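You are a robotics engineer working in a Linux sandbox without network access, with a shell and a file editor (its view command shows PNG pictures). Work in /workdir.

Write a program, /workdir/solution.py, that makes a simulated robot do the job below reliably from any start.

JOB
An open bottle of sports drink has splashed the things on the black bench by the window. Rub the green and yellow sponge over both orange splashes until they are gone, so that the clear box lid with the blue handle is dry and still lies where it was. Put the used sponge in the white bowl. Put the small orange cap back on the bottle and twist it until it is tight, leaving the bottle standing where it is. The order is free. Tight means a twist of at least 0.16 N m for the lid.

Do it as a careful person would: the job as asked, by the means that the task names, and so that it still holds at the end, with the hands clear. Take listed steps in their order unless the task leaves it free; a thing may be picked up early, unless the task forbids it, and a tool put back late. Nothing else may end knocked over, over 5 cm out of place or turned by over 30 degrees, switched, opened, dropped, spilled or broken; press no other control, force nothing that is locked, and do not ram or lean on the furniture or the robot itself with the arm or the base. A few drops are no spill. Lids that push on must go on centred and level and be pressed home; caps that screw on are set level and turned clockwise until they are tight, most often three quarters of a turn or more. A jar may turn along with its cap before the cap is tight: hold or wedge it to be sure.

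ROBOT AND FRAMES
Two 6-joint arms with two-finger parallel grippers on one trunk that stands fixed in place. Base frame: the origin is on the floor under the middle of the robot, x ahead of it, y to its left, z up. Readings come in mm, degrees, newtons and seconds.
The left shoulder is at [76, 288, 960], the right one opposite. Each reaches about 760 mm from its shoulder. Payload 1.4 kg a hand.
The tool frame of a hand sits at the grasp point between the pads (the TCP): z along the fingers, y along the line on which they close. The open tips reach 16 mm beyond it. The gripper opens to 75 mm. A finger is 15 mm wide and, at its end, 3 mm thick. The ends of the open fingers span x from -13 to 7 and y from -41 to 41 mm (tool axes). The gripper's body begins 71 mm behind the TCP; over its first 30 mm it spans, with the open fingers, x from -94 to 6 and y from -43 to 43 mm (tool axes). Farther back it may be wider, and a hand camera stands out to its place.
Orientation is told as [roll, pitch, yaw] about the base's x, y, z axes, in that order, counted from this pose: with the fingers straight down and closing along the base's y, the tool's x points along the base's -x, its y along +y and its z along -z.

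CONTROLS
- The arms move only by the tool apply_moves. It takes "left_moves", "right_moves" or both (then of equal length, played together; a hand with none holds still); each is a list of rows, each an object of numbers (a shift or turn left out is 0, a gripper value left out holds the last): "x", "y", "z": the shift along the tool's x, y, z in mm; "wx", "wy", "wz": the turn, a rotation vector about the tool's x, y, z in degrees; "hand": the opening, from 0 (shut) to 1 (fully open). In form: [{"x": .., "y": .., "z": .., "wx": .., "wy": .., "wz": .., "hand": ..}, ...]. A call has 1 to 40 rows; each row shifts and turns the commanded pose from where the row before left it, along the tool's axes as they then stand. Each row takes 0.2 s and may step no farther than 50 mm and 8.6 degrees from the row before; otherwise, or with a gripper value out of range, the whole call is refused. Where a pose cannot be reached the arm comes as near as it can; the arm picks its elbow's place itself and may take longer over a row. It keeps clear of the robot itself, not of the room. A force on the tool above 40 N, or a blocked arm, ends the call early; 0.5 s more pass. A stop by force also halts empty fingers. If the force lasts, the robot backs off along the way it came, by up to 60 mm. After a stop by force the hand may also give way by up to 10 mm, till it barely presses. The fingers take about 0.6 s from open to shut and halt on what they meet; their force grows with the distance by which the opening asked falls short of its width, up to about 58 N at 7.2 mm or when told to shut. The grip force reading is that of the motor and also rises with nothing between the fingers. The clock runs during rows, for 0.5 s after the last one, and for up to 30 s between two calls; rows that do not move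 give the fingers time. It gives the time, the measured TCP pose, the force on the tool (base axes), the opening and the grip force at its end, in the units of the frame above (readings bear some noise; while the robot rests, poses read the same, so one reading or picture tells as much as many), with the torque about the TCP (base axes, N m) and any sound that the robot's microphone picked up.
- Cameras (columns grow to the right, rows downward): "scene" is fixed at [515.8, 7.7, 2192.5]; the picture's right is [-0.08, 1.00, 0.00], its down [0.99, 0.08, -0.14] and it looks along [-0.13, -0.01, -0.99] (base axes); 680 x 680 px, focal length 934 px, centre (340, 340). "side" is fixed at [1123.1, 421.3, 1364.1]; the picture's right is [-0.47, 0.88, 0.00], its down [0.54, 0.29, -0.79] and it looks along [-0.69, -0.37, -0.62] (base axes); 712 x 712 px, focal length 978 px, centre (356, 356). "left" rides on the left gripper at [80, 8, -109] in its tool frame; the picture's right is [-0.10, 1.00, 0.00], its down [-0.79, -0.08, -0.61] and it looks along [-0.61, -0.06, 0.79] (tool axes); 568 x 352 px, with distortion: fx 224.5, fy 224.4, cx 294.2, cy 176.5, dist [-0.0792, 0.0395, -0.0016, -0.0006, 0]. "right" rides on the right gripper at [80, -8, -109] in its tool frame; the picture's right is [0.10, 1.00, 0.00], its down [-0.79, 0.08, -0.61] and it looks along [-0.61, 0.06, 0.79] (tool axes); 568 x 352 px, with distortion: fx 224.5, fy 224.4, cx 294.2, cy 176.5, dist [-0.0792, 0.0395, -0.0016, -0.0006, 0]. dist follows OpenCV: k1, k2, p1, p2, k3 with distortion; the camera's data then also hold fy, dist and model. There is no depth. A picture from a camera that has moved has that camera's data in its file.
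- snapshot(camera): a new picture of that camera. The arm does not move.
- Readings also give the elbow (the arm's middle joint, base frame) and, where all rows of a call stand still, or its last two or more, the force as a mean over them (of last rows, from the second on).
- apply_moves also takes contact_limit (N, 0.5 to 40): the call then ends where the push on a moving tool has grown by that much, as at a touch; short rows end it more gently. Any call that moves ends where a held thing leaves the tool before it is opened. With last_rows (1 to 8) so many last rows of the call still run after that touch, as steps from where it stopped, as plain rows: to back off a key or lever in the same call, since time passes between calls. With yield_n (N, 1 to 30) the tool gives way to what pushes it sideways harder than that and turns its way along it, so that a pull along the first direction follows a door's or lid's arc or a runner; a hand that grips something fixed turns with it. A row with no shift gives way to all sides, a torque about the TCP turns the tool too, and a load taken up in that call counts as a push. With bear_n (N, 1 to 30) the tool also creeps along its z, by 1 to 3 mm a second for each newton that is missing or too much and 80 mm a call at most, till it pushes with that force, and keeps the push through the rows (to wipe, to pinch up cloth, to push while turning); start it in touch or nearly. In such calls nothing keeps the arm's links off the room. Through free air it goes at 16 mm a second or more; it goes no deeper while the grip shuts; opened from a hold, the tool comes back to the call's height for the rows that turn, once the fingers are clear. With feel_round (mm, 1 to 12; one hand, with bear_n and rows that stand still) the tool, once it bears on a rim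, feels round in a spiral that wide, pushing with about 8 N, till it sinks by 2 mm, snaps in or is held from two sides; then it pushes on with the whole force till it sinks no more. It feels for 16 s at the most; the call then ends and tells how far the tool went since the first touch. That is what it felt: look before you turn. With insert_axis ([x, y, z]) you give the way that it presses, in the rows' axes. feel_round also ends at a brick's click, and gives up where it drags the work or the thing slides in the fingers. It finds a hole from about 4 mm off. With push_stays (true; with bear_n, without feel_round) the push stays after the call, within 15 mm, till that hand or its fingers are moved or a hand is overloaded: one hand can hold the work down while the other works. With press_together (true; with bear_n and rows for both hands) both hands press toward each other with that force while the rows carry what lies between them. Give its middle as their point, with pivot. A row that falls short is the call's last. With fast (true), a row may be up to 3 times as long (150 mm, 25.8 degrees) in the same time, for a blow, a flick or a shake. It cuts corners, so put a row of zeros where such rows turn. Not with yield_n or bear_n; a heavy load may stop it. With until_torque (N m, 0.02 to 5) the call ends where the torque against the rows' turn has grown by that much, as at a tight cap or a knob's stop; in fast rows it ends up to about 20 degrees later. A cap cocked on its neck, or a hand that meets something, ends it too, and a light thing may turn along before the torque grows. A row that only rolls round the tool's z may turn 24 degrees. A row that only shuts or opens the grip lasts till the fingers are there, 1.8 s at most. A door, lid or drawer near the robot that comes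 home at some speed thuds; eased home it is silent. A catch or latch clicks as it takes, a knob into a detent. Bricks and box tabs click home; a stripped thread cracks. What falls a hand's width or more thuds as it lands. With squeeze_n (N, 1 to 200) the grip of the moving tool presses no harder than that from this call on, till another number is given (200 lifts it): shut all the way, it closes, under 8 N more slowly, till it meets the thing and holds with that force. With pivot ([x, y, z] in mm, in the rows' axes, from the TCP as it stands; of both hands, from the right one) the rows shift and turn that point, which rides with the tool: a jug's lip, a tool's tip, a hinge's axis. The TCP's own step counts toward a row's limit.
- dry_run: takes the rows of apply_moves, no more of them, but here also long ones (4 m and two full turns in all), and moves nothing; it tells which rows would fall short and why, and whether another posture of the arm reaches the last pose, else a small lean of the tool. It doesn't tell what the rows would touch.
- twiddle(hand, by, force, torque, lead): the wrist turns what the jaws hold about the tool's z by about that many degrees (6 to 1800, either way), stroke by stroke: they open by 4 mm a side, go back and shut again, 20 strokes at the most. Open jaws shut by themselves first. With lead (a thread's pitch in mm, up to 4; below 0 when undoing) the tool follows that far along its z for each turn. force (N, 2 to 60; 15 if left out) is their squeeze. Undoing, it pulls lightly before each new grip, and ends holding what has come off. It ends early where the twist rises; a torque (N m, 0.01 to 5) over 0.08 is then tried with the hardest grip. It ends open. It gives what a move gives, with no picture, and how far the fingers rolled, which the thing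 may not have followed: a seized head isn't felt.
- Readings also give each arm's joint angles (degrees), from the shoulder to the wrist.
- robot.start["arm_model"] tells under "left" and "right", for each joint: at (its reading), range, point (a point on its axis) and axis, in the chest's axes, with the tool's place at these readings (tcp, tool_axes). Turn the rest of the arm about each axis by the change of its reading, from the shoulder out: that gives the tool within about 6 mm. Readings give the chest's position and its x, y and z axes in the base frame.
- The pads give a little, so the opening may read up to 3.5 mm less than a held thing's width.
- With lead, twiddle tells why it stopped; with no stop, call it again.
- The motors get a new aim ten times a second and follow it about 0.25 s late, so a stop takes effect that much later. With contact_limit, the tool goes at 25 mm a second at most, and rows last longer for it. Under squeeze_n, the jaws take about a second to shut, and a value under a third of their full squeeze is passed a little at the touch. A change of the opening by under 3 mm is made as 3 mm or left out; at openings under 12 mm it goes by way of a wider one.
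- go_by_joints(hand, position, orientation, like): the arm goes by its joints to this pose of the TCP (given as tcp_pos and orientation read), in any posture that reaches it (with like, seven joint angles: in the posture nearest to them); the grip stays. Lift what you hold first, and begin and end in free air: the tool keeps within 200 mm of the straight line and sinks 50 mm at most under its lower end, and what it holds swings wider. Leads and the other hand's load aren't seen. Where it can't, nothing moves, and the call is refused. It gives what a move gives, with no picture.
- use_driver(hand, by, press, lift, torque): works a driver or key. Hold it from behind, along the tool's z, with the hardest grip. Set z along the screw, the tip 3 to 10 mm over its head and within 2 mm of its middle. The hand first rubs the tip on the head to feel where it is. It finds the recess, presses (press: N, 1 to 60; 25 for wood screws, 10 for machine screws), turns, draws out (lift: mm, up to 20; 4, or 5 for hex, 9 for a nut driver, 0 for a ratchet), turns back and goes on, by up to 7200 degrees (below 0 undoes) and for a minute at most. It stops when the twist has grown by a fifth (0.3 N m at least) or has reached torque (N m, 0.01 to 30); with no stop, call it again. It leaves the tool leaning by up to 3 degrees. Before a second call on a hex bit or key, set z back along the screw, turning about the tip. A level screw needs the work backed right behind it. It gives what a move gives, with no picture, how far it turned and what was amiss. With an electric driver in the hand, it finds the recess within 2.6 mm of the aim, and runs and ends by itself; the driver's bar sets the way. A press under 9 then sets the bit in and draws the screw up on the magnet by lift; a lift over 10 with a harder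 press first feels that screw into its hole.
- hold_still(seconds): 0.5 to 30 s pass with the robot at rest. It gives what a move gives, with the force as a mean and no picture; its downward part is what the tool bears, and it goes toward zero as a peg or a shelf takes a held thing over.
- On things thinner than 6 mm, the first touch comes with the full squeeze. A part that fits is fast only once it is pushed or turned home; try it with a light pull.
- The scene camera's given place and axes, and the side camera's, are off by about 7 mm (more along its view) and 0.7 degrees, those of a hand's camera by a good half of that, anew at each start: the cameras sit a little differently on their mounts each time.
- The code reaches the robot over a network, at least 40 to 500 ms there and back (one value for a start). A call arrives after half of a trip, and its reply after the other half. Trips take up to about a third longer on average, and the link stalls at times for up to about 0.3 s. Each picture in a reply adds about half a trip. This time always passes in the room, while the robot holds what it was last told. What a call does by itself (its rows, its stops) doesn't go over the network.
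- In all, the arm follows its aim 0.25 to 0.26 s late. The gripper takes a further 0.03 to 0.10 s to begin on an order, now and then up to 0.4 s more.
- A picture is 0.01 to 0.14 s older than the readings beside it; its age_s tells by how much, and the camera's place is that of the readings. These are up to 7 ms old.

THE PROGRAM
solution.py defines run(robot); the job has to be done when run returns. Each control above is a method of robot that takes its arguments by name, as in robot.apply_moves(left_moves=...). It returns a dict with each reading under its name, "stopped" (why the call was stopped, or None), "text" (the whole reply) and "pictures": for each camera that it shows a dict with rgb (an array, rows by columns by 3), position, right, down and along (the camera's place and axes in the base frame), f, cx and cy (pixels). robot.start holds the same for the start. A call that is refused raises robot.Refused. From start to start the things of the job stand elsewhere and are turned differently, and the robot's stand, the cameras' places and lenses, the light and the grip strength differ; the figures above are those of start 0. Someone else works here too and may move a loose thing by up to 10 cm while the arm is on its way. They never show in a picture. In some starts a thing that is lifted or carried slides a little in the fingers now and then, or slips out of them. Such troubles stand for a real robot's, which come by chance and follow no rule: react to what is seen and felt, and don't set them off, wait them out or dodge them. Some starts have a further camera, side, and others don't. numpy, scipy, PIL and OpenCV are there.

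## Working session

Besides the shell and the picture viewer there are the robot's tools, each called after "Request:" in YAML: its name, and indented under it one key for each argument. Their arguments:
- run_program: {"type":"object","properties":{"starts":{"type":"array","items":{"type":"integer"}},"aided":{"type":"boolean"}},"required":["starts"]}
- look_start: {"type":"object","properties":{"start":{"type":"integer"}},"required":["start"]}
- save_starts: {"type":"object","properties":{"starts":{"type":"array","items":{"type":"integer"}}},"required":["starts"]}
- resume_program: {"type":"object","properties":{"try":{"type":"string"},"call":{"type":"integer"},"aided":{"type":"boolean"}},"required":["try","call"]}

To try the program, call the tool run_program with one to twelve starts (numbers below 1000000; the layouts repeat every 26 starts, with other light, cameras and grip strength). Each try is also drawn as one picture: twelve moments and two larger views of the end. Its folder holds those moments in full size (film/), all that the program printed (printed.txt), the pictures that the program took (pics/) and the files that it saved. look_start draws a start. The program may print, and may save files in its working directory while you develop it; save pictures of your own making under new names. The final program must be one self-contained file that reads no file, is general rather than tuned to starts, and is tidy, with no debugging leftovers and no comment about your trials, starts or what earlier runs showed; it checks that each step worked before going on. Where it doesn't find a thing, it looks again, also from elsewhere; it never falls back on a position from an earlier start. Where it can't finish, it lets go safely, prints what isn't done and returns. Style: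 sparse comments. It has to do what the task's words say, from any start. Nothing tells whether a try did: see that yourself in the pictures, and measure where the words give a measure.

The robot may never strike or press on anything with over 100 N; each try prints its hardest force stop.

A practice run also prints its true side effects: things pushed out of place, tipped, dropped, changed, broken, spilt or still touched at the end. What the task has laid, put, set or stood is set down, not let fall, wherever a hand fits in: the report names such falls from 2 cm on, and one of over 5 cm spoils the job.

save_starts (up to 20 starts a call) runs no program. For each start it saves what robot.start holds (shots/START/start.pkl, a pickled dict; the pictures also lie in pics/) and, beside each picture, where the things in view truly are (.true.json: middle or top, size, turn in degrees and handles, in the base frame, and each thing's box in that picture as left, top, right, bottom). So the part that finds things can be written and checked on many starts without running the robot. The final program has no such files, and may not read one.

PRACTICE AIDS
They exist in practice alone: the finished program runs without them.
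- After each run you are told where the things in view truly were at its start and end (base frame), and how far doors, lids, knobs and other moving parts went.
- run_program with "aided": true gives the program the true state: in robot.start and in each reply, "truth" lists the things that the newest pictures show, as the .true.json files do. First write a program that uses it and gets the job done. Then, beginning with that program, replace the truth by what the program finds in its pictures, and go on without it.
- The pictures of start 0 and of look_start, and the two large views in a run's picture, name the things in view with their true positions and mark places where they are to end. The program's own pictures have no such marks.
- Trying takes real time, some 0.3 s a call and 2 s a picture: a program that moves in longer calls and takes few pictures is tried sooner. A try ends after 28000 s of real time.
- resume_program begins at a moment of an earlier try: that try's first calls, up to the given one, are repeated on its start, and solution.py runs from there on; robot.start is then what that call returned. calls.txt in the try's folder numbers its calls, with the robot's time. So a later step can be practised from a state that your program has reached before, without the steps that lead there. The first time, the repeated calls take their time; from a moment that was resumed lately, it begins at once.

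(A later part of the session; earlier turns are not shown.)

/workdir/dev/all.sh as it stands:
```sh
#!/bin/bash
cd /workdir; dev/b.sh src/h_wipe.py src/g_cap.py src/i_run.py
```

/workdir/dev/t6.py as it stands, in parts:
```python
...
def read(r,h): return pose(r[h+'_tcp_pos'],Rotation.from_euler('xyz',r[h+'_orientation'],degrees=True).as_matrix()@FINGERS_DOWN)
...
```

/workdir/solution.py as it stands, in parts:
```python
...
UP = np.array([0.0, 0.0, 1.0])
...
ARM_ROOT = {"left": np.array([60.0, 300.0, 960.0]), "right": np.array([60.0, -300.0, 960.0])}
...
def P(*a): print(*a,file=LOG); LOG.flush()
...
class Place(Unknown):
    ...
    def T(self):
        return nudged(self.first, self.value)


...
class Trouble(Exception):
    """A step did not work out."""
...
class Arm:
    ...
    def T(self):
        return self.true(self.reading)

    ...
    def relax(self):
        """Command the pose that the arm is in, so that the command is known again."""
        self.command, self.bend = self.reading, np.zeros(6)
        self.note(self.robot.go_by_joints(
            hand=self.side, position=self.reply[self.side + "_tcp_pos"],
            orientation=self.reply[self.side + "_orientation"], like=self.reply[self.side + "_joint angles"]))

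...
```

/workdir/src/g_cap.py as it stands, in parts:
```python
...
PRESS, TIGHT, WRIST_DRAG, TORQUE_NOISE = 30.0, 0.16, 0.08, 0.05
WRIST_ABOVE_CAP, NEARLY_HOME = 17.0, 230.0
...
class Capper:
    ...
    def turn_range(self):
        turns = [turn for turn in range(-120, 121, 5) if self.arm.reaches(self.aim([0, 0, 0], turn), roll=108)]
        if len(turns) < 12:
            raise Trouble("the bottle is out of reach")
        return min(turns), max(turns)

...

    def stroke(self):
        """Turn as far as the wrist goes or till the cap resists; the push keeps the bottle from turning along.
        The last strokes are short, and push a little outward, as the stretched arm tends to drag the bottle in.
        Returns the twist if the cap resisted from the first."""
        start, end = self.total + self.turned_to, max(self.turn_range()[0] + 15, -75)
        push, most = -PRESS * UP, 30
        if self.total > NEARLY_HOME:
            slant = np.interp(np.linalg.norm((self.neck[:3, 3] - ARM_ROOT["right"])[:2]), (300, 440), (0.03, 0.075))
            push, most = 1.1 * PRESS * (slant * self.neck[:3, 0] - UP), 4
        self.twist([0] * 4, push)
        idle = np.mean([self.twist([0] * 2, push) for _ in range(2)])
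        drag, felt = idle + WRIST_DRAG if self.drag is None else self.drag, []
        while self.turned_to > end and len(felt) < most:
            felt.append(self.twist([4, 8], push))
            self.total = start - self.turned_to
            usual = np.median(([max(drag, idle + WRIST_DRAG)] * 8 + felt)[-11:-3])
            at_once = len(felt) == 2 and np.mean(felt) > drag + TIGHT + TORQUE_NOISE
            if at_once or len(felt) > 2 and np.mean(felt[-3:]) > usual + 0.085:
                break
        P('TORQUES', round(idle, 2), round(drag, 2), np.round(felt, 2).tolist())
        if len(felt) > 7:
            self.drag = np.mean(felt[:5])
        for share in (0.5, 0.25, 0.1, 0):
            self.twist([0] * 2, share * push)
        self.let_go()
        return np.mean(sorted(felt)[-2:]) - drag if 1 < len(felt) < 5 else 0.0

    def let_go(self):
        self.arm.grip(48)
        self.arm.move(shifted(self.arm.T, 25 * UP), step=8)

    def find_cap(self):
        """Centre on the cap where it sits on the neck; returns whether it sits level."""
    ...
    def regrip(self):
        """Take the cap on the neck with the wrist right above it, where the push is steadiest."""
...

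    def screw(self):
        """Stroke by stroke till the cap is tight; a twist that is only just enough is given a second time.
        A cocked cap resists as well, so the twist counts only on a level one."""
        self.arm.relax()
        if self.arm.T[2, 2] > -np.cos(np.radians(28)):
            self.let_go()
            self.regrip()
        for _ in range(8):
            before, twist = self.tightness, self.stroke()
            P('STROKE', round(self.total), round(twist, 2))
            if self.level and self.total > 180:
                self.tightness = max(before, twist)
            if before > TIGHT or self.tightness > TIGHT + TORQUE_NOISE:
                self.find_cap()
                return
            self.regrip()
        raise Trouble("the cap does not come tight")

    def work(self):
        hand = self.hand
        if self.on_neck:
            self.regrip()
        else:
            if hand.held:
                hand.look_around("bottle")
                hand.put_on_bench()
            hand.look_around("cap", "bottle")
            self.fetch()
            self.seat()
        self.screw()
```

```bash
cd /workdir; cat > dev/t48.py <<'E'
import glob,re,sys,numpy as np
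np.set_printoptions(suppress=True,linewidth=200)
for d in sorted(sum([glob.glob(f'/workdir/runs/{r}_*') for r in sys.argv[1:]],[])):
    L=open(d+'/log.txt').read().split('\n'); out=[]; b=None; prev=None; cur=None
    for l in L:
        m=re.findall(r'\(([-\d.,]+)\)',l)
        if l.startswith('#') and len(m)==2: b=[float(x) for x in m[1].split(',')]
        if l.startswith('SEATED'): prev=b
        if l.startswith('STROKE'):
            o=np.array([b[0]-60,b[1]+300]); o/=np.linalg.norm(o); lf=np.array([-o[1],o[0]])
            cur=[l.split()[1],(np.array(b[:2])-prev[:2])@lf,-((b[3]-prev[3]+180)%360-180),0.0]; out.append(cur); prev=b
        if l.startswith('recentre') and cur:
            cur[3]+=np.array([float(x) for x in re.findall(r'\[(.*)\]',l)[0].split()])@lf*(float(l.split()[1])>0.4)
    print(d.split('/')[-1].ljust(16),' | '.join('%s true %4.1f turn %3.0f seen %4.1f'%tuple(c) for c in out))
E
python dev/t48.py 048 049 050
```

```text
048_start1329    165 true  1.1 turn   2 seen -0.2 | 328 true 20.8 turn  68 seen 21.6 | 348 true  1.0 turn   6 seen  1.8 | 361 true  0.0 turn  11 seen -2.0
048_start2083    276 true 12.1 turn  35 seen 12.6 | 290 true -0.0 turn  -0 seen -0.6
048_start2126    167 true  0.9 turn   3 seen -1.8 | 265 true  2.0 turn   6 seen  4.2 | 284 true  1.0 turn   6 seen -0.6
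048_start2141    166 true  0.9 turn   1 seen  2.5 | 261 true -0.1 turn   2 seen -0.1 | 274 true  1.0 turn   2 seen  1.2
048_start2163    160 true  0.0 turn   1 seen -1.6 | 324 true 19.7 turn  63 seen 22.4 | 337 true  0.0 turn   1 seen -1.3
048_start2218    167 true  0.0 turn  -0 seen  1.2 | 257 true  0.0 turn   1 seen  0.2 | 270 true  0.0 turn   1 seen -1.0
048_start2300    167 true  0.0 turn   1 seen -0.1 | 258 true  0.0 turn   1 seen -1.3 | 270 true  0.0 turn  -0 seen  1.3
048_start304     166 true -0.1 turn   2 seen -0.1 | 257 true  0.0 turn   1 seen  1.6 | 270 true  0.0 turn  -0 seen -0.5
048_start306     161 true -0.0 turn   1 seen -0.3 | 307 true 11.2 turn  44 seen 14.2 | 320 true  1.9 turn   6 seen  1.0
048_start3152    160 true -0.2 turn  -0 seen -1.1 | 270 true  0.0 turn   1 seen  0.6 | 282 true  0.1 turn   7 seen -0.4
048_start3378    161 true -0.0 turn  -0 seen  0.4 | 265 true  0.0 turn   2 seen -0.4 | 278 true  3.0 turn   9 seen  2.4
048_start686305  167 true  1.0 turn   1 seen  1.3 | 260 true  0.0 turn   1 seen  0.8 | 273 true  1.2 turn   4 seen  2.0
049_start1329    161 true  0.0 turn   1 seen -0.8 | 269 true  1.0 turn   2 seen  1.7 | 282 true  1.0 turn   5 seen -0.4
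049_start2083    164 true  0.0 turn   1 seen -2.3 | 279 true  3.0 turn  11 seen  4.9 | 291 true  1.0 turn   5 seen  0.4
049_start2126    160 true  0.0 turn   1 seen -1.5 | 257 true  0.0 turn   1 seen  0.4 | 271 true  0.0 turn   1 seen  1.9
049_start2163    166 true  0.0 turn   1 seen -1.5 | 258 true  0.0 turn   1 seen -0.0 | 271 true  0.3 turn  -0 seen  1.1
049_start306     161 true -0.0 turn   1 seen -0.8 | 267 true  1.0 turn   3 seen  2.1 | 286 true -1.0 turn   8 seen -0.8
049_start4163    166 true  0.0 turn  -0 seen  0.0 | 264 true  0.0 turn   1 seen  0.7 | 277 true  1.0 turn   5 seen  1.3
049_start4180    167 true  0.0 turn  -0 seen -1.4 | 256 true  0.0 turn   1 seen  2.0 | 269 true -0.0 turn   1 seen -1.8
049_start4191    161 true  0.9 turn   1 seen  0.8 | 265 true  0.0 turn  -0 seen -0.7 | 277 true  0.6 turn   4 seen  2.2
049_start4221    166 true -0.1 turn   1 seen  0.7 | 264 true  0.0 turn   1 seen -0.2 | 277 true  0.0 turn   3 seen  0.4
049_start4244    160 true -0.1 turn  -0 seen -2.0 | 272 true  1.1 turn   6 seen  3.1 | 284 true  0.0 turn   6 seen -1.0
049_start4267    160 true -0.0 turn   1 seen  1.4 | 257 true  0.0 turn   1 seen -2.0 | 270 true  0.0 turn   1 seen  0.0
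049_start4284    161 true  0.0 turn   1 seen -1.6 | 259 true  0.0 turn   3 seen  1.4 | 272 true  0.0 turn  -0 seen  1.2
050_start1329    144 true  1.0 turn   1 seen  1.6 | 270 true  2.0 turn   7 seen  1.7 | 282 true  1.0 turn   3 seen  0.7
050_start2083    143 true  0.0 turn  -0 seen  0.1 | 273 true  3.0 turn  11 seen  3.9 | 287 true -0.0 turn   5 seen  0.4
050_start2126    160 true -1.1 turn  -0 seen -2.1 | 255 true  0.0 turn   2 seen  1.7 | 268 true  1.0 turn   2 seen  1.2
050_start2141    165 true  0.0 turn  -0 seen -0.1 | 261 true  0.0 turn   1 seen  0.4 | 280 true  3.8 turn  12 seen  5.1 | 300 true  6.0 turn  17 seen  5.3
050_start2300    166 true -1.0 turn  -0 seen -1.7 | 256 true  0.0 turn   1 seen  1.2 | 268 true  0.0 turn  -0 seen  0.5
050_start304     166 true  0.0 turn  -0 seen -0.6 | 257 true  0.0 turn   1 seen -0.2 | 269 true  0.0 turn   1 seen  0.6
050_start3152    161 true  0.0 turn  -0 seen  0.1 | 272 true  0.9 turn   4 seen  1.9 | 285 true  0.0 turn   4 seen -1.9
050_start4163    136 true  0.0 turn   1 seen -1.4 | 262 true  0.0 turn  -0 seen -0.4 | 274 true  0.0 turn   2 seen  1.4
050_start4191    160 true -0.7 turn  -0 seen -2.3 | 267 true  1.3 turn   3 seen  2.5 | 279 true  0.9 turn   5 seen  0.4
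050_start4221    165 true  0.9 turn   1 seen  0.9 | 260 true  0.1 turn  -0 seen  0.4 | 273 true  0.0 turn   1 seen  1.7
050_start4267    143 true  1.0 turn   1 seen  2.1 | 269 true  0.0 turn   4 seen -0.4 | 282 true  1.0 turn   6 seen  0.3
050_start4345    151 true  1.0 turn   1 seen  1.8 | 262 true  1.0 turn   3 seen -1.1 | 274 true  0.0 turn   4 seen  1.7
```

```bash
cd /workdir; cp -r src old/src_v6; python - <<'E'
p='src/g_cap.py'; s=open(p).read()
a=s.index('    def stroke(self):'); b=s.index('        self.twist([0] * 4, push)')
s=s[:a]+'''    def stroke(self, push, most):
        """Turn by at most so many steps, as far as the wrist goes or till the cap resists; the push keeps the
        bottle from turning along. Returns the twist if the cap resisted from the first."""
        start, end = self.total + self.turned_to, max(self.turn_range()[0] + 15, -75)
'''+s[b:]
a=s.index('    def screw(self):'); b=s.index('    def work(self):')
s=s[:a]+'''    def screw(self):
        """Stroke by stroke till the cap is tight; a twist that is only just enough is given a second time.
        A cocked cap resists as well, so the twist counts only on a level one."""
        self.arm.relax()
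        if self.arm.T[2, 2] > -np.cos(np.radians(28)):
            self.let_go()
            self.regrip()
        # A stretched arm tends to drag the bottle in, so the short last strokes push a little outward.
        outward, left = self.neck[:3, 0], self.neck[:3, 1]
        slant = np.interp((self.neck[:3, 3] - ARM_ROOT["right"]) @ outward, (320, 440), (0.02, 0.07))
        for _ in range(8):
            before, stood, short = self.tightness, self.neck[:3, 3].copy(), self.total > NEARLY_HOME
            twist = self.stroke(1.1 * PRESS * (slant * outward - UP), 4) if short else self.stroke(-PRESS * UP, 30)
            P('STROKE', round(self.total), round(twist, 2), round(slant, 3))
            if self.level and self.total > 180:
                self.tightness = max(before, twist)
            if before > TIGHT or self.tightness > TIGHT + TORQUE_NOISE:
                self.find_cap()
                return
            self.regrip()
            if short:  # a bottle that leans on the outer edge of its foot rolls to the left
                slant -= 0.01 * np.clip((self.neck[:3, 3] - stood) @ left, -5, 5)
        raise Trouble("the cap does not come tight")

'''+s[b:]
open(p,'w').write(s)
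E
diff old/src_v6/g_cap.py src/g_cap.py; python dev/tidy.py; dev/all.sh; python -c "import ast;ast.parse(open('/workdir/solution.py').read())"; python -c "
for s in (2141,4221,5209,5235,3378,306,2083,5200,5201,5204,5212,5215): print(s,s%26)"
```

```text
183,186c183,185
<     def stroke(self):
<         """Turn as far as the wrist goes or till the cap resists; the push keeps the bottle from turning along.
<         The last strokes are short, and push a little outward, as the stretched arm tends to drag the bottle in.
<         Returns the twist if the cap resisted from the first."""
---
>     def stroke(self, push, most):
>         """Turn by at most so many steps, as far as the wrist goes or till the cap resists; the push keeps the
>         bottle from turning along. Returns the twist if the cap resisted from the first."""
188,191d186
<         push, most = -PRESS * UP, 30
<         if self.total > NEARLY_HOME:
<             slant = np.interp(np.linalg.norm((self.neck[:3, 3] - ARM_ROOT["right"])[:2]), (300, 440), (0.03, 0.075))
<             push, most = 1.1 * PRESS * (slant * self.neck[:3, 0] - UP), 4
251a247,249
>         # A stretched arm tends to drag the bottle in, so the short last strokes push a little outward.
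>         outward, left = self.neck[:3, 0], self.neck[:3, 1]
>         slant = np.interp((self.neck[:3, 3] - ARM_ROOT["right"]) @ outward, (320, 440), (0.02, 0.07))
253,254c251,253
<             before, twist = self.tightness, self.stroke()
<             P('STROKE', round(self.total), round(twist, 2))
---
>             before, stood, short = self.tightness, self.neck[:3, 3].copy(), self.total > NEARLY_HOME
>             twist = self.stroke(1.1 * PRESS * (slant * outward - UP), 4) if short else self.stroke(-PRESS * UP, 30)
>             P('STROKE', round(self.total), round(twist, 2), round(slant, 3))
260a260,261
>             if short:  # a bottle that leans on the outer edge of its foot rolls to the left
>                 slant -= 0.01 * np.clip((self.neck[:3, 3] - stood) @ left, -5, 5)
1525 lines
1619 solution.py
2141 9
4221 9
5209 9
5235 9
3378 24
306 20
2083 3
5200 0
5201 1
5204 4
5212 12
5215 15
```

Request:
run_program:
  starts: [2141,5209,3378,306,2083,5200,5201,5204,5212,5215,5217,5222]
  aided: true

```text
start 2141: the program ran to its end; ended at 424 s after 247 calls; force stops 0; side effects: none; picture: runs/051_start2141/film.png
truly, at the start (base frame, mm): sponge middle [439.0, 28.0, 456.0]; plastic bowl middle [452.0, -124.0, 463.0], turned 172.0 degrees; orange sports drink bottle middle [406.0, -277.0, 546.0], turned -30.0 degrees; lid middle [480.0, -250.0, 447.0], turned 90.0 degrees
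truly, at the end (base frame, mm): sponge middle [453.0, -124.0, 463.0]; plastic bowl middle [453.0, -125.0, 463.0], turned 172.0 degrees; orange sports drink bottle middle [401.0, -279.0, 546.0], turned -36.0 degrees; lid middle [401.0, -279.0, 650.0], turned -67.0 degrees; bench box right latch middle [247.0, 600.0, 559.0], turned to 148.0 degrees (shut 0.0, open 150.0); bench box carry handle middle [433.0, 280.0, 458.0], turned to -0.0 degrees (shut 0.0, open 92.0); box lid middle [420.0, 280.0, 447.0], turned 90.0 degrees; storage box middle [420.0, 600.0, 520.0], turned 180.0 degrees
truly, parts that move: bench box carry handle turns from 0 (shut) to 92 (open) degrees: -0 at the start, -0 to -0 on the way, -0 at the end; bench box right latch turns from 0 (shut) to 150 (open) degrees: 148 at the start, 148 to 148 on the way, 148 at the end; bench box left latch turns from 0 (shut) to 150 (open) degrees: 148 at the start, 148 to 148 on the way, 148 at the end
The lid is dry.
The sponge is in the bowl.
The cap is on, turned by 276 degrees and twisted with 0.26 N m.

start 5209: the program ran to its end; ended at 423 s after 266 calls; force stops 0; side effects: none; picture: runs/051_start5209/film.png
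truly, at the start (base frame, mm): sponge middle [439.0, 28.0, 456.0]; plastic bowl middle [452.0, -124.0, 463.0], turned 172.0 degrees; orange sports drink bottle middle [406.0, -277.0, 546.0], turned -30.0 degrees; lid middle [480.0, -250.0, 447.0], turned 90.0 degrees; bench box carry handle middle [433.0, 280.0, 458.0], turned to -0.0 degrees (shut 0.0, open 92.0)
truly, at the end (base frame, mm): sponge middle [453.0, -123.0, 463.0]; plastic bowl middle [452.0, -124.0, 463.0], turned 172.0 degrees; orange sports drink bottle middle [405.0, -276.0, 546.0], turned -48.0 degrees; lid middle [405.0, -276.0, 650.0], turned -79.0 degrees; bench box right latch middle [247.0, 600.0, 559.0], turned to 148.0 degrees (shut 0.0, open 150.0); bench box carry handle middle [433.0, 280.0, 458.0], turned to -0.0 degrees (shut 0.0, open 92.0); box lid middle [420.0, 280.0, 447.0], turned 90.0 degrees; storage box middle [420.0, 600.0, 520.0], turned 180.0 degrees
truly, parts that move: bench box carry handle turns from 0 (shut) to 92 (open) degrees: -0 at the start, -0 to -0 on the way, -0 at the end; bench box right latch turns from 0 (shut) to 150 (open) degrees: 148 at the start, 148 to 148 on the way, 148 at the end; bench box left latch turns from 0 (shut) to 150 (open) degrees: 148 at the start, 148 to 148 on the way, 148 at the end
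The lid is dry.
The sponge is in the bowl.
The cap is on, turned by 292 degrees and twisted with 0.23 N m.

start 3378: the program ran to its end; ended at 349 s after 246 calls; force stops 0; side effects: none; picture: runs/051_start3378/film.png
truly, at the start (base frame, mm): sponge middle [474.0, 90.0, 456.0]; plastic bowl middle [420.0, -60.0, 463.0], turned 90.0 degrees; orange sports drink bottle middle [384.0, -312.0, 546.0], turned 50.0 degrees
truly, at the end (base frame, mm): sponge middle [421.0, -59.0, 463.0]; plastic bowl middle [420.0, -60.0, 463.0], turned 90.0 degrees; orange sports drink bottle middle [380.0, -311.0, 546.0], turned 47.0 degrees; lid middle [380.0, -311.0, 650.0], turned -79.0 degrees; bench box carry handle middle [433.0, 330.0, 458.0], turned to -0.0 degrees (shut 0.0, open 92.0); box lid middle [420.0, 330.0, 447.0], turned 90.0 degrees
truly, parts that move: bench box carry handle turns from 0 (shut) to 92 (open) degrees: -0 at the start, -0 to -0 on the way, -0 at the end; bench box left latch turns from 0 (shut) to 150 (open) degrees: 148 at the start, 148 to 148 on the way, 148 at the end
The lid is dry.
The sponge is in the bowl.
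The cap is on, turned by 276 degrees and twisted with 0.22 N m.

start 306: the program ran to its end; ended at 499 s after 278 calls; force stops 0; side effects: none; picture: runs/051_start306/film.png
truly, at the start (base frame, mm): sponge middle [488.0, 95.0, 456.0]; plastic bowl middle [519.0, -69.0, 463.0], turned -177.0 degrees; orange sports drink bottle middle [493.0, -288.0, 546.0], turned -12.0 degrees
truly, at the end (base frame, mm): sponge middle [520.0, -68.0, 463.0]; plastic bowl middle [519.0, -69.0, 463.0], turned -177.0 degrees; orange sports drink bottle middle [489.0, -288.0, 546.0], turned -21.0 degrees; lid middle [489.0, -288.0, 650.0], turned -117.0 degrees; bench box carry handle middle [533.0, 330.0, 458.0], turned to -0.0 degrees (shut 0.0, open 92.0); box lid middle [520.0, 330.0, 447.0], turned 90.0 degrees
truly, parts that move: bench box carry handle turns from 0 (shut) to 92 (open) degrees: -0 at the start, -0 to -0 on the way, -0 at the end; bench box left latch turns from 0 (shut) to 150 (open) degrees: 148 at the start, 148 to 148 on the way, 148 at the end; bench box right latch turns from 0 (shut) to 150 (open) degrees: 148 at the start, 148 to 148 on the way, 148 at the end
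The lid is dry.
The sponge is in the bowl.
The cap is on, turned by 284 degrees and twisted with 0.21 N m.

start 2083: the program ran to its end; ended at 471 s after 287 calls; force stops 0; side effects: none; picture: runs/051_start2083/film.png
truly, at the start (base frame, mm): sponge middle [448.0, 71.0, 456.0]; plastic bowl middle [451.0, -83.0, 463.0], turned 1.0 degrees; orange sports drink bottle middle [503.0, -317.0, 546.0], turned -159.0 degrees; lid middle [580.0, -200.0, 447.0], turned 90.0 degrees
truly, at the end (base frame, mm): sponge middle [451.0, -83.0, 463.0]; plastic bowl middle [451.0, -83.0, 463.0], turned 1.0 degrees; orange sports drink bottle middle [508.0, -302.0, 546.0], turned 155.0 degrees; lid middle [508.0, -302.0, 650.0], turned 147.0 degrees; bench box carry handle middle [533.0, 330.0, 458.0], turned to -0.0 degrees (shut 0.0, open 92.0); box lid middle [520.0, 330.0, 447.0], turned 90.0 degrees
truly, parts that move: bench box carry handle turns from 0 (shut) to 92 (open) degrees: -0 at the start, -0 to -0 on the way, -0 at the end; bench box right latch turns from 0 (shut) to 150 (open) degrees: 148 at the start, 148 to 148 on the way, 148 at the end; bench box left latch turns from 0 (shut) to 150 (open) degrees: 148 at the start, 148 to 148 on the way, 148 at the end
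The lid is dry.
The sponge is in the bowl.
The cap is on, turned by 319 degrees and twisted with 0.28 N m.

start 5200: the program ran to its end; ended at 393 s after 240 calls; force stops 0; side effects: none; picture: runs/051_start5200/film.png
truly, at the start (base frame, mm): sponge middle [398.0, 100.0, 456.0]; plastic bowl middle [446.0, -58.0, 463.0], turned 85.0 degrees; orange sports drink bottle middle [400.0, -244.0, 546.0], turned -19.0 degrees; lid middle [530.0, -200.0, 447.0], turned 90.0 degrees; bench box carry handle middle [483.0, 330.0, 458.0], turned to -0.0 degrees (shut 0.0, open 92.0); box lid middle [470.0, 330.0, 447.0], turned 90.0 degrees
truly, at the end (base frame, mm): sponge middle [448.0, -57.0, 464.0]; plastic bowl middle [446.0, -58.0, 463.0], turned 85.0 degrees; orange sports drink bottle middle [396.0, -243.0, 546.0], turned -28.0 degrees; lid middle [396.0, -243.0, 650.0], turned -75.0 degrees; bench box carry handle middle [483.0, 330.0, 458.0], turned to -0.0 degrees (shut 0.0, open 92.0); box lid middle [470.0, 330.0, 447.0], turned 90.0 degrees; bench box right latch middle [297.0, 650.0, 559.0], turned to 148.0 degrees (shut 0.0, open 150.0)
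truly, parts that move: bench box carry handle turns from 0 (shut) to 92 (open) degrees: -0 at the start, -0 to -0 on the way, -0 at the end; bench box right latch turns from 0 (shut) to 150 (open) degrees: 148 at the start, 148 to 148 on the way, 148 at the end; bench box left latch turns from 0 (shut) to 150 (open) degrees: 148 at the start, 148 to 148 on the way, 148 at the end
The lid is dry.
The sponge is in the bowl.
The cap is on, turned by 278 degrees and twisted with 0.22 N m.

start 5201: the program ran to its end; ended at 372 s after 242 calls; force stops 0; side effects: none; picture: runs/051_start5201/film.png
truly, at the start (base frame, mm): sponge middle [452.0, 90.0, 456.0]; plastic bowl middle [448.0, -61.0, 463.0], turned 94.0 degrees; orange sports drink bottle middle [367.0, -222.0, 546.0], turned -173.0 degrees; lid middle [530.0, -200.0, 447.0], turned 90.0 degrees; bench box carry handle middle [483.0, 330.0, 458.0], turned to -0.0 degrees (shut 0.0, open 92.0); box lid middle [470.0, 330.0, 447.0], turned 90.0 degrees
truly, at the end (base frame, mm): sponge middle [450.0, -62.0, 463.0]; plastic bowl middle [449.0, -62.0, 463.0], turned 94.0 degrees; orange sports drink bottle middle [366.0, -220.0, 546.0], turned -180.0 degrees; lid middle [366.0, -220.0, 650.0], turned -57.0 degrees; bench box carry handle middle [483.0, 330.0, 458.0], turned to -0.0 degrees (shut 0.0, open 92.0); box lid middle [470.0, 330.0, 447.0], turned 90.0 degrees
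truly, parts that move: bench box carry handle turns from 0 (shut) to 92 (open) degrees: -0 at the start, -0 to -0 on the way, -0 at the end; bench box left latch turns from 0 (shut) to 150 (open) degrees: 148 at the start, 148 to 148 on the way, 148 at the end; bench box right latch turns from 0 (shut) to 150 (open) degrees: 148 at the start, 148 to 148 on the way, 148 at the end
The lid is dry.
The sponge is in the bowl.
The cap is on, turned by 274 degrees and twisted with 0.26 N m.

start 5204: the program ran to its end; ended at 372 s after 249 calls; force stops 0; side effects: none; picture: runs/051_start5204/film.png
truly, at the start (base frame, mm): sponge middle [538.0, 97.0, 456.0]; plastic bowl middle [498.0, -68.0, 463.0], turned 87.0 degrees; orange sports drink bottle middle [437.0, -240.0, 546.0], turned -115.0 degrees; lid middle [530.0, -200.0, 447.0], turned 90.0 degrees
truly, at the end (base frame, mm): sponge middle [499.0, -68.0, 463.0]; plastic bowl middle [498.0, -68.0, 463.0], turned 87.0 degrees; orange sports drink bottle middle [433.0, -238.0, 546.0], turned -122.0 degrees; lid middle [433.0, -238.0, 650.0], turned -148.0 degrees; bench box carry handle middle [483.0, 330.0, 458.0], turned to -0.0 degrees (shut 0.0, open 92.0); box lid middle [470.0, 330.0, 447.0], turned 90.0 degrees
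truly, parts that move: bench box carry handle turns from 0 (shut) to 92 (open) degrees: -0 at the start, -0 to -0 on the way, -0 at the end; bench box left latch turns from 0 (shut) to 150 (open) degrees: 148 at the start, 148 to 148 on the way, 148 at the end; bench box right latch turns from 0 (shut) to 150 (open) degrees: 148 at the start, 148 to 148 on the way, 148 at the end
The lid is dry.
The sponge is in the bowl.
The cap is on, turned by 270 degrees and twisted with 0.24 N m.

start 5212: the program ran to its end; ended at 358 s after 244 calls; force stops 0; side effects: none; picture: runs/051_start5212/film.png
truly, at the start (base frame, mm): sponge middle [470.0, 50.0, 456.0]; plastic bowl middle [477.0, -106.0, 463.0], turned -84.0 degrees; orange sports drink bottle middle [379.0, -306.0, 546.0], turned -130.0 degrees; bench box carry handle middle [483.0, 280.0, 458.0], turned to -0.0 degrees (shut 0.0, open 92.0); box lid middle [470.0, 280.0, 447.0], turned 90.0 degrees
truly, at the end (base frame, mm): sponge middle [484.0, -103.0, 465.0]; plastic bowl middle [477.0, -106.0, 463.0], turned -84.0 degrees; orange sports drink bottle middle [371.0, -305.0, 546.0], turned -132.0 degrees; lid middle [371.0, -305.0, 650.0], turned -77.0 degrees; bench box carry handle middle [483.0, 280.0, 458.0], turned to -0.0 degrees (shut 0.0, open 92.0); box lid middle [470.0, 280.0, 447.0], turned 90.0 degrees
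truly, parts that move: bench box carry handle turns from 0 (shut) to 92 (open) degrees: -0 at the start, -0 to -0 on the way, -0 at the end; bench box right latch turns from 0 (shut) to 150 (open) degrees: 148 at the start, 148 to 148 on the way, 148 at the end; bench box left latch turns from 0 (shut) to 150 (open) degrees: 148 at the start, 148 to 148 on the way, 148 at the end
The lid is dry.
The sponge is in the bowl.
The cap is on, turned by 269 degrees and twisted with 0.23 N m.

start 5215: the program ran to its end; ended at 438 s after 268 calls; force stops 0; side effects: none; picture: runs/051_start5215/film.png
truly, at the start (base frame, mm): sponge middle [482.0, 151.0, 456.0]; plastic bowl middle [494.0, -2.0, 463.0], turned -90.0 degrees; orange sports drink bottle middle [425.0, -253.0, 546.0], turned -119.0 degrees; bench box carry handle middle [483.0, 380.0, 458.0], turned to -0.0 degrees (shut 0.0, open 92.0); box lid middle [470.0, 380.0, 447.0], turned 90.0 degrees; lid middle [530.0, -150.0, 447.0], turned 90.0 degrees
truly, at the end (base frame, mm): sponge middle [499.0, -1.0, 464.0]; plastic bowl middle [494.0, -2.0, 463.0], turned -90.0 degrees; orange sports drink bottle middle [421.0, -254.0, 546.0], turned -125.0 degrees; lid middle [421.0, -254.0, 650.0], turned -73.0 degrees; bench box carry handle middle [483.0, 380.0, 458.0], turned to -0.0 degrees (shut 0.0, open 92.0); box lid middle [470.0, 380.0, 447.0], turned 90.0 degrees
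truly, parts that move: bench box carry handle turns from 0 (shut) to 92 (open) degrees: -0 at the start, -0 to -0 on the way, -0 at the end; bench box right latch turns from 0 (shut) to 150 (open) degrees: 148 at the start, 148 to 148 on the way, 148 at the end; bench box left latch turns from 0 (shut) to 150 (open) degrees: 148 at the start, 148 to 148 on the way, 148 at the end
The lid is dry.
The sponge is in the bowl.
The cap is on, turned by 276 degrees and twisted with 0.24 N m.

start 5217: the program ran to its end; ended at 364 s after 249 calls; force stops 0; side effects: none; picture: runs/051_start5217/film.png
truly, at the start (base frame, mm): sponge middle [491.0, 99.0, 456.0]; plastic bowl middle [388.0, -64.0, 463.0], turned -87.0 degrees; orange sports drink bottle middle [358.0, -225.0, 546.0], turned -31.0 degrees
truly, at the end (base frame, mm): sponge middle [389.0, -63.0, 463.0]; plastic bowl middle [388.0, -64.0, 463.0], turned -87.0 degrees; orange sports drink bottle middle [356.0, -226.0, 546.0], turned -33.0 degrees; lid middle [356.0, -226.0, 650.0], turned -55.0 degrees; bench box carry handle middle [433.0, 330.0, 458.0], turned to -0.0 degrees (shut 0.0, open 92.0); box lid middle [420.0, 330.0, 447.0], turned 90.0 degrees; bench box right latch middle [247.0, 650.0, 559.0], turned to 148.0 degrees (shut 0.0, open 150.0)
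truly, parts that move: bench box carry handle turns from 0 (shut) to 92 (open) degrees: -0 at the start, -0 to -0 on the way, -0 at the end; bench box right latch turns from 0 (shut) to 150 (open) degrees: 148 at the start, 148 to 148 on the way, 148 at the end; bench box left latch turns from 0 (shut) to 150 (open) degrees: 148 at the start, 148 to 148 on the way, 148 at the end
The lid is dry.
The sponge is in the bowl.
The cap is on, turned by 271 degrees and twisted with 0.30 N m.

start 5222: the program ran to its end; ended at 365 s after 243 calls; force stops 0; side effects: none; picture: runs/051_start5222/film.png
truly, at the start (base frame, mm): sponge middle [440.0, 142.0, 456.0]; plastic bowl middle [458.0, -6.0, 463.0], turned -89.0 degrees; orange sports drink bottle middle [438.0, -221.0, 546.0], turned -110.0 degrees; lid middle [530.0, -150.0, 447.0], turned 90.0 degrees
truly, at the end (base frame, mm): sponge middle [452.0, -1.0, 464.0]; plastic bowl middle [455.0, -3.0, 463.0], turned -89.0 degrees; orange sports drink bottle middle [434.0, -221.0, 546.0], turned -114.0 degrees; lid middle [434.0, -221.0, 650.0], turned -56.0 degrees; bench box carry handle middle [483.0, 380.0, 458.0], turned to -0.0 degrees (shut 0.0, open 92.0); box lid middle [470.0, 380.0, 447.0], turned 90.0 degrees
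truly, parts that move: bench box carry handle turns from 0 (shut) to 92 (open) degrees: -0 at the start, -0 to -0 on the way, -0 at the end; bench box left latch turns from 0 (shut) to 150 (open) degrees: 148 at the start, 148 to 148 on the way, 148 at the end
The lid is dry.
The sponge is in the bowl.
The cap is on, turned by 272 degrees and twisted with 0.26 N m.
```

```bash
cd /workdir; python dev/t48.py 051; python dev/t44.py 051 | cut -c1-100; grep -h "TROUBLE" runs/051_*/log.txt; grep "TORQUES\|STROKE" runs/051_start2083/log.txt runs/051_start5209/log.txt runs/050_start2083/log.txt runs/050_start1329/log.txt runs/049_start2083/log.txt | cut -c6-220
```

```text
051_start2083    139 true  0.1 turn  -0 seen -1.4 | 306 true 12.1 turn  42 seen 14.1 | 319 true  1.0 turn   4 seen -0.5
051_start2141    166 true -0.1 turn  -0 seen -0.4 | 257 true  0.0 turn   1 seen  0.7 | 276 true -0.9 turn   4 seen -0.3
051_start306     167 true -0.0 turn  -0 seen  1.9 | 265 true  0.0 turn   1 seen -2.2 | 284 true -1.0 turn   7 seen -0.2
051_start3378    166 true -0.0 turn  -0 seen  0.2 | 263 true  0.0 turn   1 seen -0.1 | 276 true  0.0 turn   2 seen  0.2
051_start5200    161 true -0.2 turn   1 seen  0.3 | 259 true  0.0 turn  -0 seen -0.4 | 278 true  1.0 turn   8 seen  2.3
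051_start5201    165 true  1.0 turn  -0 seen  4.6 | 261 true  1.0 turn   2 seen -1.9 | 274 true -1.0 turn   4 seen  0.7
051_start5204    167 true  1.0 turn   1 seen  0.6 | 257 true  0.2 turn   1 seen -0.2 | 270 true  0.8 turn   5 seen  0.7
051_start5209    164 true -0.1 turn   1 seen  3.3 | 261 true  0.0 turn  -0 seen -1.5 | 280 true -1.0 turn   6 seen  0.5 | 292 true  1.9 turn  11 seen  1.3
051_start5212    167 true  0.0 turn   1 seen  0.4 | 256 true -0.0 turn  -0 seen -1.1 | 269 true  0.0 turn   1 seen  0.5
051_start5215    164 true  0.0 turn  -0 seen -1.1 | 264 true  0.0 turn   1 seen  1.1 | 276 true -1.0 turn   4 seen -1.6
051_start5217    165 true -1.2 turn  -0 seen -3.5 | 259 true  0.0 turn   1 seen  1.4 | 271 true  0.0 turn   2 seen -0.8
051_start5222    161 true -0.2 turn   1 seen  0.0 | 260 true  0.2 turn   2 seen  1.0 | 272 true  0.2 turn  -0 seen  0.5
051_start2083    r438 OK     7.3 -0.7  8.9 (  8  0  9 t 7 b0) |  -2.9 -0.2 -4.0 ( -0  1 -5 t 6 b0) |
051_start2141    r342 OK    10.1  0.4  8.1 ( 11  1  7 t10 b0) |  -0.9  0.3 -4.8 ( -0 -1 -5 t10 b0) |
051_start306     r428 OK     7.8 -0.7  9.0 (  9  1  8 t11 b0) |  -1.3 -0.3 -2.7 (  0  1 -5 t10 b0) |
051_start3378    r320 OK    10.2  0.6  9.5 ( 11  0  9 t12 b0) |  -1.0  0.5 -3.9 ( -0  1 -5 t11 b0) |
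051_start5200    r340 OK     9.3  0.2  8.5 ( 10  0  8 t10 b0) |  -0.1 -1.2 -4.2 (  1 -0 -5 t 9 b0) |
051_start5201    r316 OK     8.9 -0.7  9.0 ( 10 -1  9 t11 b0) |  -1.2 -1.1 -3.9 (  0  0 -4 t10 b0) |
051_start5204    r378 OK     9.4 -0.1  9.3 ( 10 -1  9 t11 b0) |  -0.6 -1.0 -2.6 (  0  1 -4 t11 b0) |
051_start5209    r343 OK    11.8  0.6  9.6 ( 12  1  8 t 9 b0) |   0.1  0.7 -4.3 (  1 -0 -5 t 9 b0) |
051_start5212    r314 OK     4.4 -0.1  9.0 (  5  0  8 t11 b0) |  -0.8  0.2 -4.2 ( -0  1 -5 t10 b0) |
051_start5215    r364 OK     9.2 -0.5  8.5 ( 10 -0  8 t10 b0) |   0.1  0.4 -4.2 (  1 -0 -5 t 9 b0) |
051_start5217    r304 OK     9.0 -0.2 10.2 ( 10 -1 10 t11 b0) |  -3.6  1.4 -3.2 ( -1  1 -3 t11 b1) |
051_start5222    r383 OK     7.9 -0.3  9.0 (  8  0  8 t11 b0) |  -0.1 -2.3 -4.4 (  1 -0 -5 t10 b0) |
051_start2083/log.txt:TORQUES 0.04 0.12 [0.13, 0.15, 0.09, 0.12, 0.06, 0.13, 0.11, 0.1, 0.13, 0.07, 0.08, 0.08, 0.05, 0.03, -0.01, 0.03, 0.0, -0.02]
051_start2083/log.txt:STROKE 139 0.0 0.07
051_start2083/log.txt:TORQUES 0.1 0.11 [0.18, 0.19, 0.17, 0.17, 0.19, 0.14, 0.14, 0.09, 0.2, 0.15, 0.12, 0.13, 0.11, 0.12, 0.2, 0.17, 0.14, 0.17, 0.16, 0.22, 0.04, -0.01, 0.12]
051_start2083/log.txt:STROKE 306 0.0 0.07
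051_start2083/log.txt:TORQUES 0.06 0.18 [0.46, 0.45]
051_start2083/log.txt:STROKE 319 0.28 0.07
051_start5209/log.txt:TORQUES 0.0 0.08 [0.13, 0.03, 0.0, 0.07, 0.05, 0.07, 0.06, 0.12, 0.1, 0.12, 0.09, 0.15, 0.18, 0.09, 0.18, 0.1, 0.13, 0.14, 0.13, 0.06, 0.12, 0.13]
051_start5209/log.txt:STROKE 164 0.0 0.02
051_start5209/log.txt:TORQUES -0.08 0.06 [0.03, 0.04, 0.07, 0.05, 0.08, 0.04, 0.05, 0.03, 0.11, 0.09, 0.14, 0.17, 0.26]
051_start5209/log.txt:STROKE 261 0.0 0.02
051_start5209/log.txt:TORQUES -0.08 0.05 [0.25, 0.26, 0.26]
051_start5209/log.txt:STROKE 280 0.21 0.02
051_start5209/log.txt:TORQUES 0.01 0.05 [0.28, 0.29]
051_start5209/log.txt:STROKE 292 0.23 0.015
050_start2083/log.txt:TORQUES 0.02 0.11 [0.14, 0.14, 0.16, 0.13, 0.11, 0.17, 0.15, 0.14, 0.1, 0.1, 0.09, 0.06, 0.07, 0.05, 0.02, 0.05, 0.0, -0.07, -0.06]
050_start2083/log.txt:STROKE 143 0.0
050_start2083/log.txt:TORQUES 0.02 0.14 [0.11, 0.14, 0.15, 0.17, 0.17, 0.17, 0.16, 0.17, 0.12, 0.11, 0.11, 0.12, 0.07, 0.13, 0.17, 0.18, 0.2, 0.24]
050_start2083/log.txt:STROKE 273 0.0
050_start2083/log.txt:TORQUES 0.12 0.15 [0.4, 0.45]
050_start2083/log.txt:STROKE 287 0.28
050_start1329/log.txt:TORQUES 0.16 0.24 [0.13, 0.15, 0.2, 0.13, 0.15, 0.12, 0.14, 0.1, 0.1, 0.06, 0.05, 0.1, 0.08, 0.03, 0.0, 0.05, 0.04, 0.02, -0.02]
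050_start1329/log.txt:STROKE 144 0.0
050_start1329/log.txt:TORQUES 0.08 0.15 [0.16, 0.16, 0.17, 0.17, 0.15, 0.15, 0.15, 0.07, 0.14, 0.11, 0.1, 0.09, 0.1, 0.1, 0.19, 0.21, 0.17]
050_start1329/log.txt:STROKE 270 0.0
050_start1329/log.txt:TORQUES 0.14 0.16 [0.45, 0.43]
050_start1329/log.txt:STROKE 282 0.28
049_start2083/log.txt:TORQUES 0.08 0.16 [0.18, 0.16, 0.18, 0.15, 0.21, 0.1, 0.11, 0.14, 0.14, 0.17, 0.11, 0.12, 0.07, 0.09, 0.02, 0.02, 0.05, 0.07, -0.02, 0.02, 0.0, -0.01]
049_start2083/log.txt:STROKE 164 0.0
049_start2083/log.txt:TORQUES 0.11 0.18 [0.19, 0.15, 0.17, 0.15, 0.15, 0.14, 0.15, 0.12, 0.2, 0.14, 0.07, 0.18, 0.25, 0.21, 0.2, 0.29]
049_start2083/log.txt:STROKE 279 0.0
049_start2083/log.txt:TORQUES 0.14 0.16 [0.41, 0.47]
049_start2083/log.txt:STROKE 291 0.28
```

```bash
cd /workdir; awk '/^STROKE/{n++} n==1' runs/051_start2083/log.txt | grep -v "pred\|cand\|snap" | cut -c1-200
```

```text
STROKE 139 0.0 0.07
#225  r 30  t387 [497.4 -317.2 688.4] [4.8 -18.5 82.9] F [0.8 -0.5 0.1] M [-0.05 0.05 -0.03] op 47.5 0.0  (500,-315,651,-35,0) (500,-315,546,-159,0) 
#226  r 5  t389 [495.7 -317.3 681.2] [5 -18.6 82.8] F [-0.4 0.9 2] M [-0.01 0.04 0.01] op 47.5 0.0  (500,-315,651,-35,0) (500,-315,546,-159,0) 
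recentre 0.92 [ 3.5 -0.8] 0.59
LEVEL 0.98
#228  r 7  t391 [500.1 -317.7 662.9] [4.8 -18.7 82.9] F [-4.1 0 2.6] M [-0.02 0.09 -0.04] op 47.5 0.1  (500,-315,651,-35,0) (500,-315,546,-159,0) 
recentre 0.88 [ 0.8 -0.7] 0.52
LEVEL 0.9
#230  r 2  t393 [502.7 -318.5 662.2] [4.5 -18.7 82.9] F [-4.5 0.3 2.5] M [-0.05 -0.01 -0.02] op 47.5 0.1  (500,-315,651,-35,0) (500,-315,546,-159,0) 
#231  r 2  t394 [502.9 -318.8 661.7] [4.2 -18.7 83] F [2.6 0.3 -2.4] M [-0.02 -0.04 -0.02] op 47.5 0.0  (500,-315,651,-35,0) (500,-315,546,-159,0) 
#232  r 2  t395 [498.9 -318.7 661.2] [4.9 -18.7 82.7] F [1.3 0.2 -0.9] M [-0.06 0 -0.04] op 47.5 0.0  (500,-315,651,-35,0) (500,-315,546,-159,0) 
#233  r 1 {'squeeze_n': 40.0} t396 [500.1 -318.9 661.2] [4.6 -18.8 83.2] F [2.4 0.2 -1.2] M [-0.01 0.02 -0.03] op 30.6 36.2  (499,-315,652,-35,0) (499,-315,547,-159,0) 
#234  r 4  t398 [494.2 -318.5 660.2] [5.6 -18.4 83] F [-2.3 -0.1 28.8] M [0.05 -0.54 0.13] op 30.6 36.3  (499,-315,651,-35,0) (499,-315,546,-159,0) 
#235  r 2  t399 [493.4 -318.7 659.4] [5.8 -18.3 82.9] F [-1.5 0.5 28.1] M [0.05 -0.6 0.09] op 30.6 36.1  (499,-315,651,-35,0) (499,-315,546,-159,0) 
#236  r 2  t400 [492.4 -318 658.3] [6 -18.3 82.9] F [-3.1 -0.1 28] M [-0.02 -0.63 0.11] op 30.6 37.1  (499,-315,651,-35,0) (499,-315,546,-159,0) 
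#237  r 2  t401 [492.6 -319.1 659.7] [5.6 -17.6 75.3] F [1 -1 27.4] M [0.12 -0.29 0.18] op 30.6 36.4  (499,-315,651,-43,0) (499,-315,546,-159,0) 
#238  r 2  t403 [491.5 -319.7 659.6] [5.7 -17 67.8] F [3.3 0.1 24.9] M [0.03 -0.29 0.19] op 30.6 36.5  (499,-315,651,-51,0) (499,-315,546,-159,0) 
#239  r 2  t404 [490.3 -318.4 659] [5.5 -16.4 60.3] F [0.7 -0.2 25.5] M [0.07 -0.29 0.17] op 30.6 36.2  (499,-315,651,-59,0) (499,-315,546,-159,0) 
#240  r 2  t405 [489.6 -318.1 658.3] [5.4 -15.9 52.7] F [3.1 -1.6 25.5] M [0.02 -0.35 0.17] op 30.6 36.0  (499,-315,651,-67,0) (499,-315,546,-159,0) 
#241  r 2  t406 [488.4 -317.7 658] [5.2 -15.3 45.2] F [1.4 -0.7 26.4] M [0 -0.39 0.19] op 30.6 36.5  (499,-315,651,-75,0) (499,-315,546,-159,0) 
#242  r 2  t407 [487.3 -317.2 657.6] [4.8 -14.6 37.5] F [1.1 -1 25.5] M [0.03 -0.43 0.14] op 30.6 36.2  (499,-315,651,-83,0) (499,-315,546,-159,0) 
#243  r 2  t408 [486.5 -316.9 657.1] [4.3 -14.2 30.1] F [1.1 -0.3 25.8] M [-0.03 -0.46 0.14] op 30.6 36.5  (499,-315,651,-90,0) (499,-315,546,-160,0) 
#244  r 2  t410 [485.6 -317 656.6] [3.6 -13.8 22.6] F [1.2 0.1 26.2] M [-0.1 -0.54 0.09] op 30.6 36.3  (499,-315,651,-98,0) (499,-315,546,-160,0) 
#245  r 2  t411 [484.4 -316.4 656.2] [2.9 -13.5 15.6] F [1.3 -0.5 25.8] M [-0.29 -0.73 0.2] op 30.6 36.6  (499,-315,651,-105,0) (499,-315,546,-160,0) 
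#246  r 2  t412 [483.9 -316.1 655.8] [1.9 -13.3 8.3] F [1.4 -0.8 25.1] M [-0.19 -0.53 0.15] op 30.6 36.2  (499,-315,651,-113,0) (499,-315,546,-160,0) 
#247  r 2  t413 [480.6 -315.4 651.7] [1.2 -12.6 0.9] F [-1.7 -0.6 27.2] M [-0.18 -0.66 0.12] op 30.6 36.5  (499,-315,650,-121,0) (499,-315,546,-160,0) 
#248  r 2  t414 [480.5 -314.8 651.8] [0.3 -12.4 -6.2] F [-1.3 -0.1 30.2] M [-0.23 -0.77 0.13] op 30.6 36.2  (499,-315,650,-128,0) (499,-315,546,-160,0) 
#249  r 2  t415 [480.7 -315.1 651.8] [-0.8 -12.1 -13.4] F [-4.1 -0.1 31.4] M [-0.4 -0.92 0.11] op 30.6 36.4  (499,-316,650,-135,0) (499,-315,547,-160,0) 
#250  r 2  t416 [481 -314.5 651.9] [-2.2 -12.1 -20.2] F [-3.3 0.4 31.3] M [-0.28 -0.89 0.12] op 30.6 36.5  (499,-315,650,-142,0) (499,-315,546,-160,0) 
#251  r 2  t417 [481.6 -313.1 652] [-3.4 -12.1 -26.9] F [-4 -1.3 30.4] M [-0.25 -1.04 0.2] op 30.6 37.2  (500,-315,650,-150,0) (499,-315,547,-160,0) 
#252  r 2  t418 [483.2 -311.9 652.6] [-4.3 -12.3 -33.3] F [-2.1 0.8 30.8] M [-0.26 -1.01 0.17] op 30.8 36.9  (500,-315,650,-156,0) (500,-315,547,-162,0) 
#253  r 2  t420 [483.6 -310.2 652.9] [-5.3 -12.3 -39.9] F [-4 -1 30.9] M [-0.23 -1.02 0.14] op 30.8 36.6  (501,-313,650,-162,0) (500,-313,547,-166,0) 
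#254  r 2  t421 [485.7 -308.4 653.5] [-5.7 -12.5 -46.6] F [-0.6 -0.3 28.9] M [-0.27 -0.92 0.17] op 30.8 36.7  (501,-312,650,-169,0) (501,-312,546,-171,0) 
#255  r 2  t422 [487.1 -306.7 653.6] [-6.3 -12.8 -52.8] F [-3.8 0.4 31.3] M [-0.27 -0.9 0.16] op 30.8 37.1  (502,-310,650,-175,0) (502,-310,546,-175,0) 
#256  r 2  t423 [489.3 -304.2 654] [-6.9 -12.8 -59.5] F [0.2 -1.3 29.8] M [-0.29 -0.9 0.22] op 30.8 36.1  (504,-308,650,179,0) (503,-308,547,179,0) 
#257  r 2  t424 [491.7 -302.8 654.7] [-7.5 -12.9 -66.2] F [-4.9 0.5 30.4] M [-0.34 -0.95 0.04] op 30.8 36.5  (505,-307,650,172,0) (505,-307,547,172,0) 
#258  r 2  t426 [494.2 -300.1 655] [-8 -13.3 -73.2] F [-1.3 1.9 29.3] M [-0.4 -0.86 -0.01] op 30.8 36.7  (507,-305,650,165,0) (506,-305,547,166,0) 
#259  r 2  t427 [496.7 -298.5 655.5] [-8.5 -13.8 -80.2] F [-2 1.3 28.9] M [-0.45 -0.81 0.12] op 30.8 36.8  (509,-303,650,159,0) (508,-303,547,159,0) 
TORQUES 0.1 0.11 [0.18, 0.19, 0.17, 0.17, 0.19, 0.14, 0.14, 0.09, 0.2, 0.15, 0.12, 0.13, 0.11, 0.12, 0.2, 0.17, 0.14, 0.17, 0.16, 0.22, 0.04, -0.01, 0.12]
#260  r 2  t428 [503.4 -298 660.4] [-7.3 -14.1 -80.6] F [-2.2 -0.1 17.6] M [-0.29 -0.47 -0.04] op 30.8 36.0  (508,-303,650,159,0) (508,-303,547,159,0) 
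#261  r 2  t429 [504.5 -298.5 660.4] [-7.1 -14.3 -80.7] F [1.3 0.3 8.2] M [-0.21 -0.3 -0.03] op 30.8 36.5  (508,-303,650,159,0) (508,-303,547,159,0) 
#262  r 2  t430 [505.4 -298.4 660.6] [-7 -14.3 -80.7] F [-2.1 0.3 3] M [-0.05 -0.14 -0.08] op 30.8 36.9  (508,-303,650,159,0) (508,-303,547,159,0) 
#263  r 2  t431 [505.9 -298.5 660.5] [-6.8 -14.4 -80.8] F [4 0.2 -0.1] M [-0.06 -0.05 -0.02] op 30.8 36.3  (508,-303,650,159,0) (508,-303,547,159,0) 
#264  r 1  t432 [505.7 -298.4 660.3] [-6.8 -14.4 -80.8] F [2.3 0.4 -0.8] M [0.01 0.03 0] op 47.7 0.1  (508,-303,650,159,0) (508,-303,546,159,0) 
#265  r 7  t434 [503.8 -298.2 681.7] [-7.3 -14.3 -80.6] F [4.3 -0.3 -3.5] M [-0.03 -0.05 0.04] op 47.7 0.1  (508,-303,650,159,0) (508,-303,546,159,0) 
```

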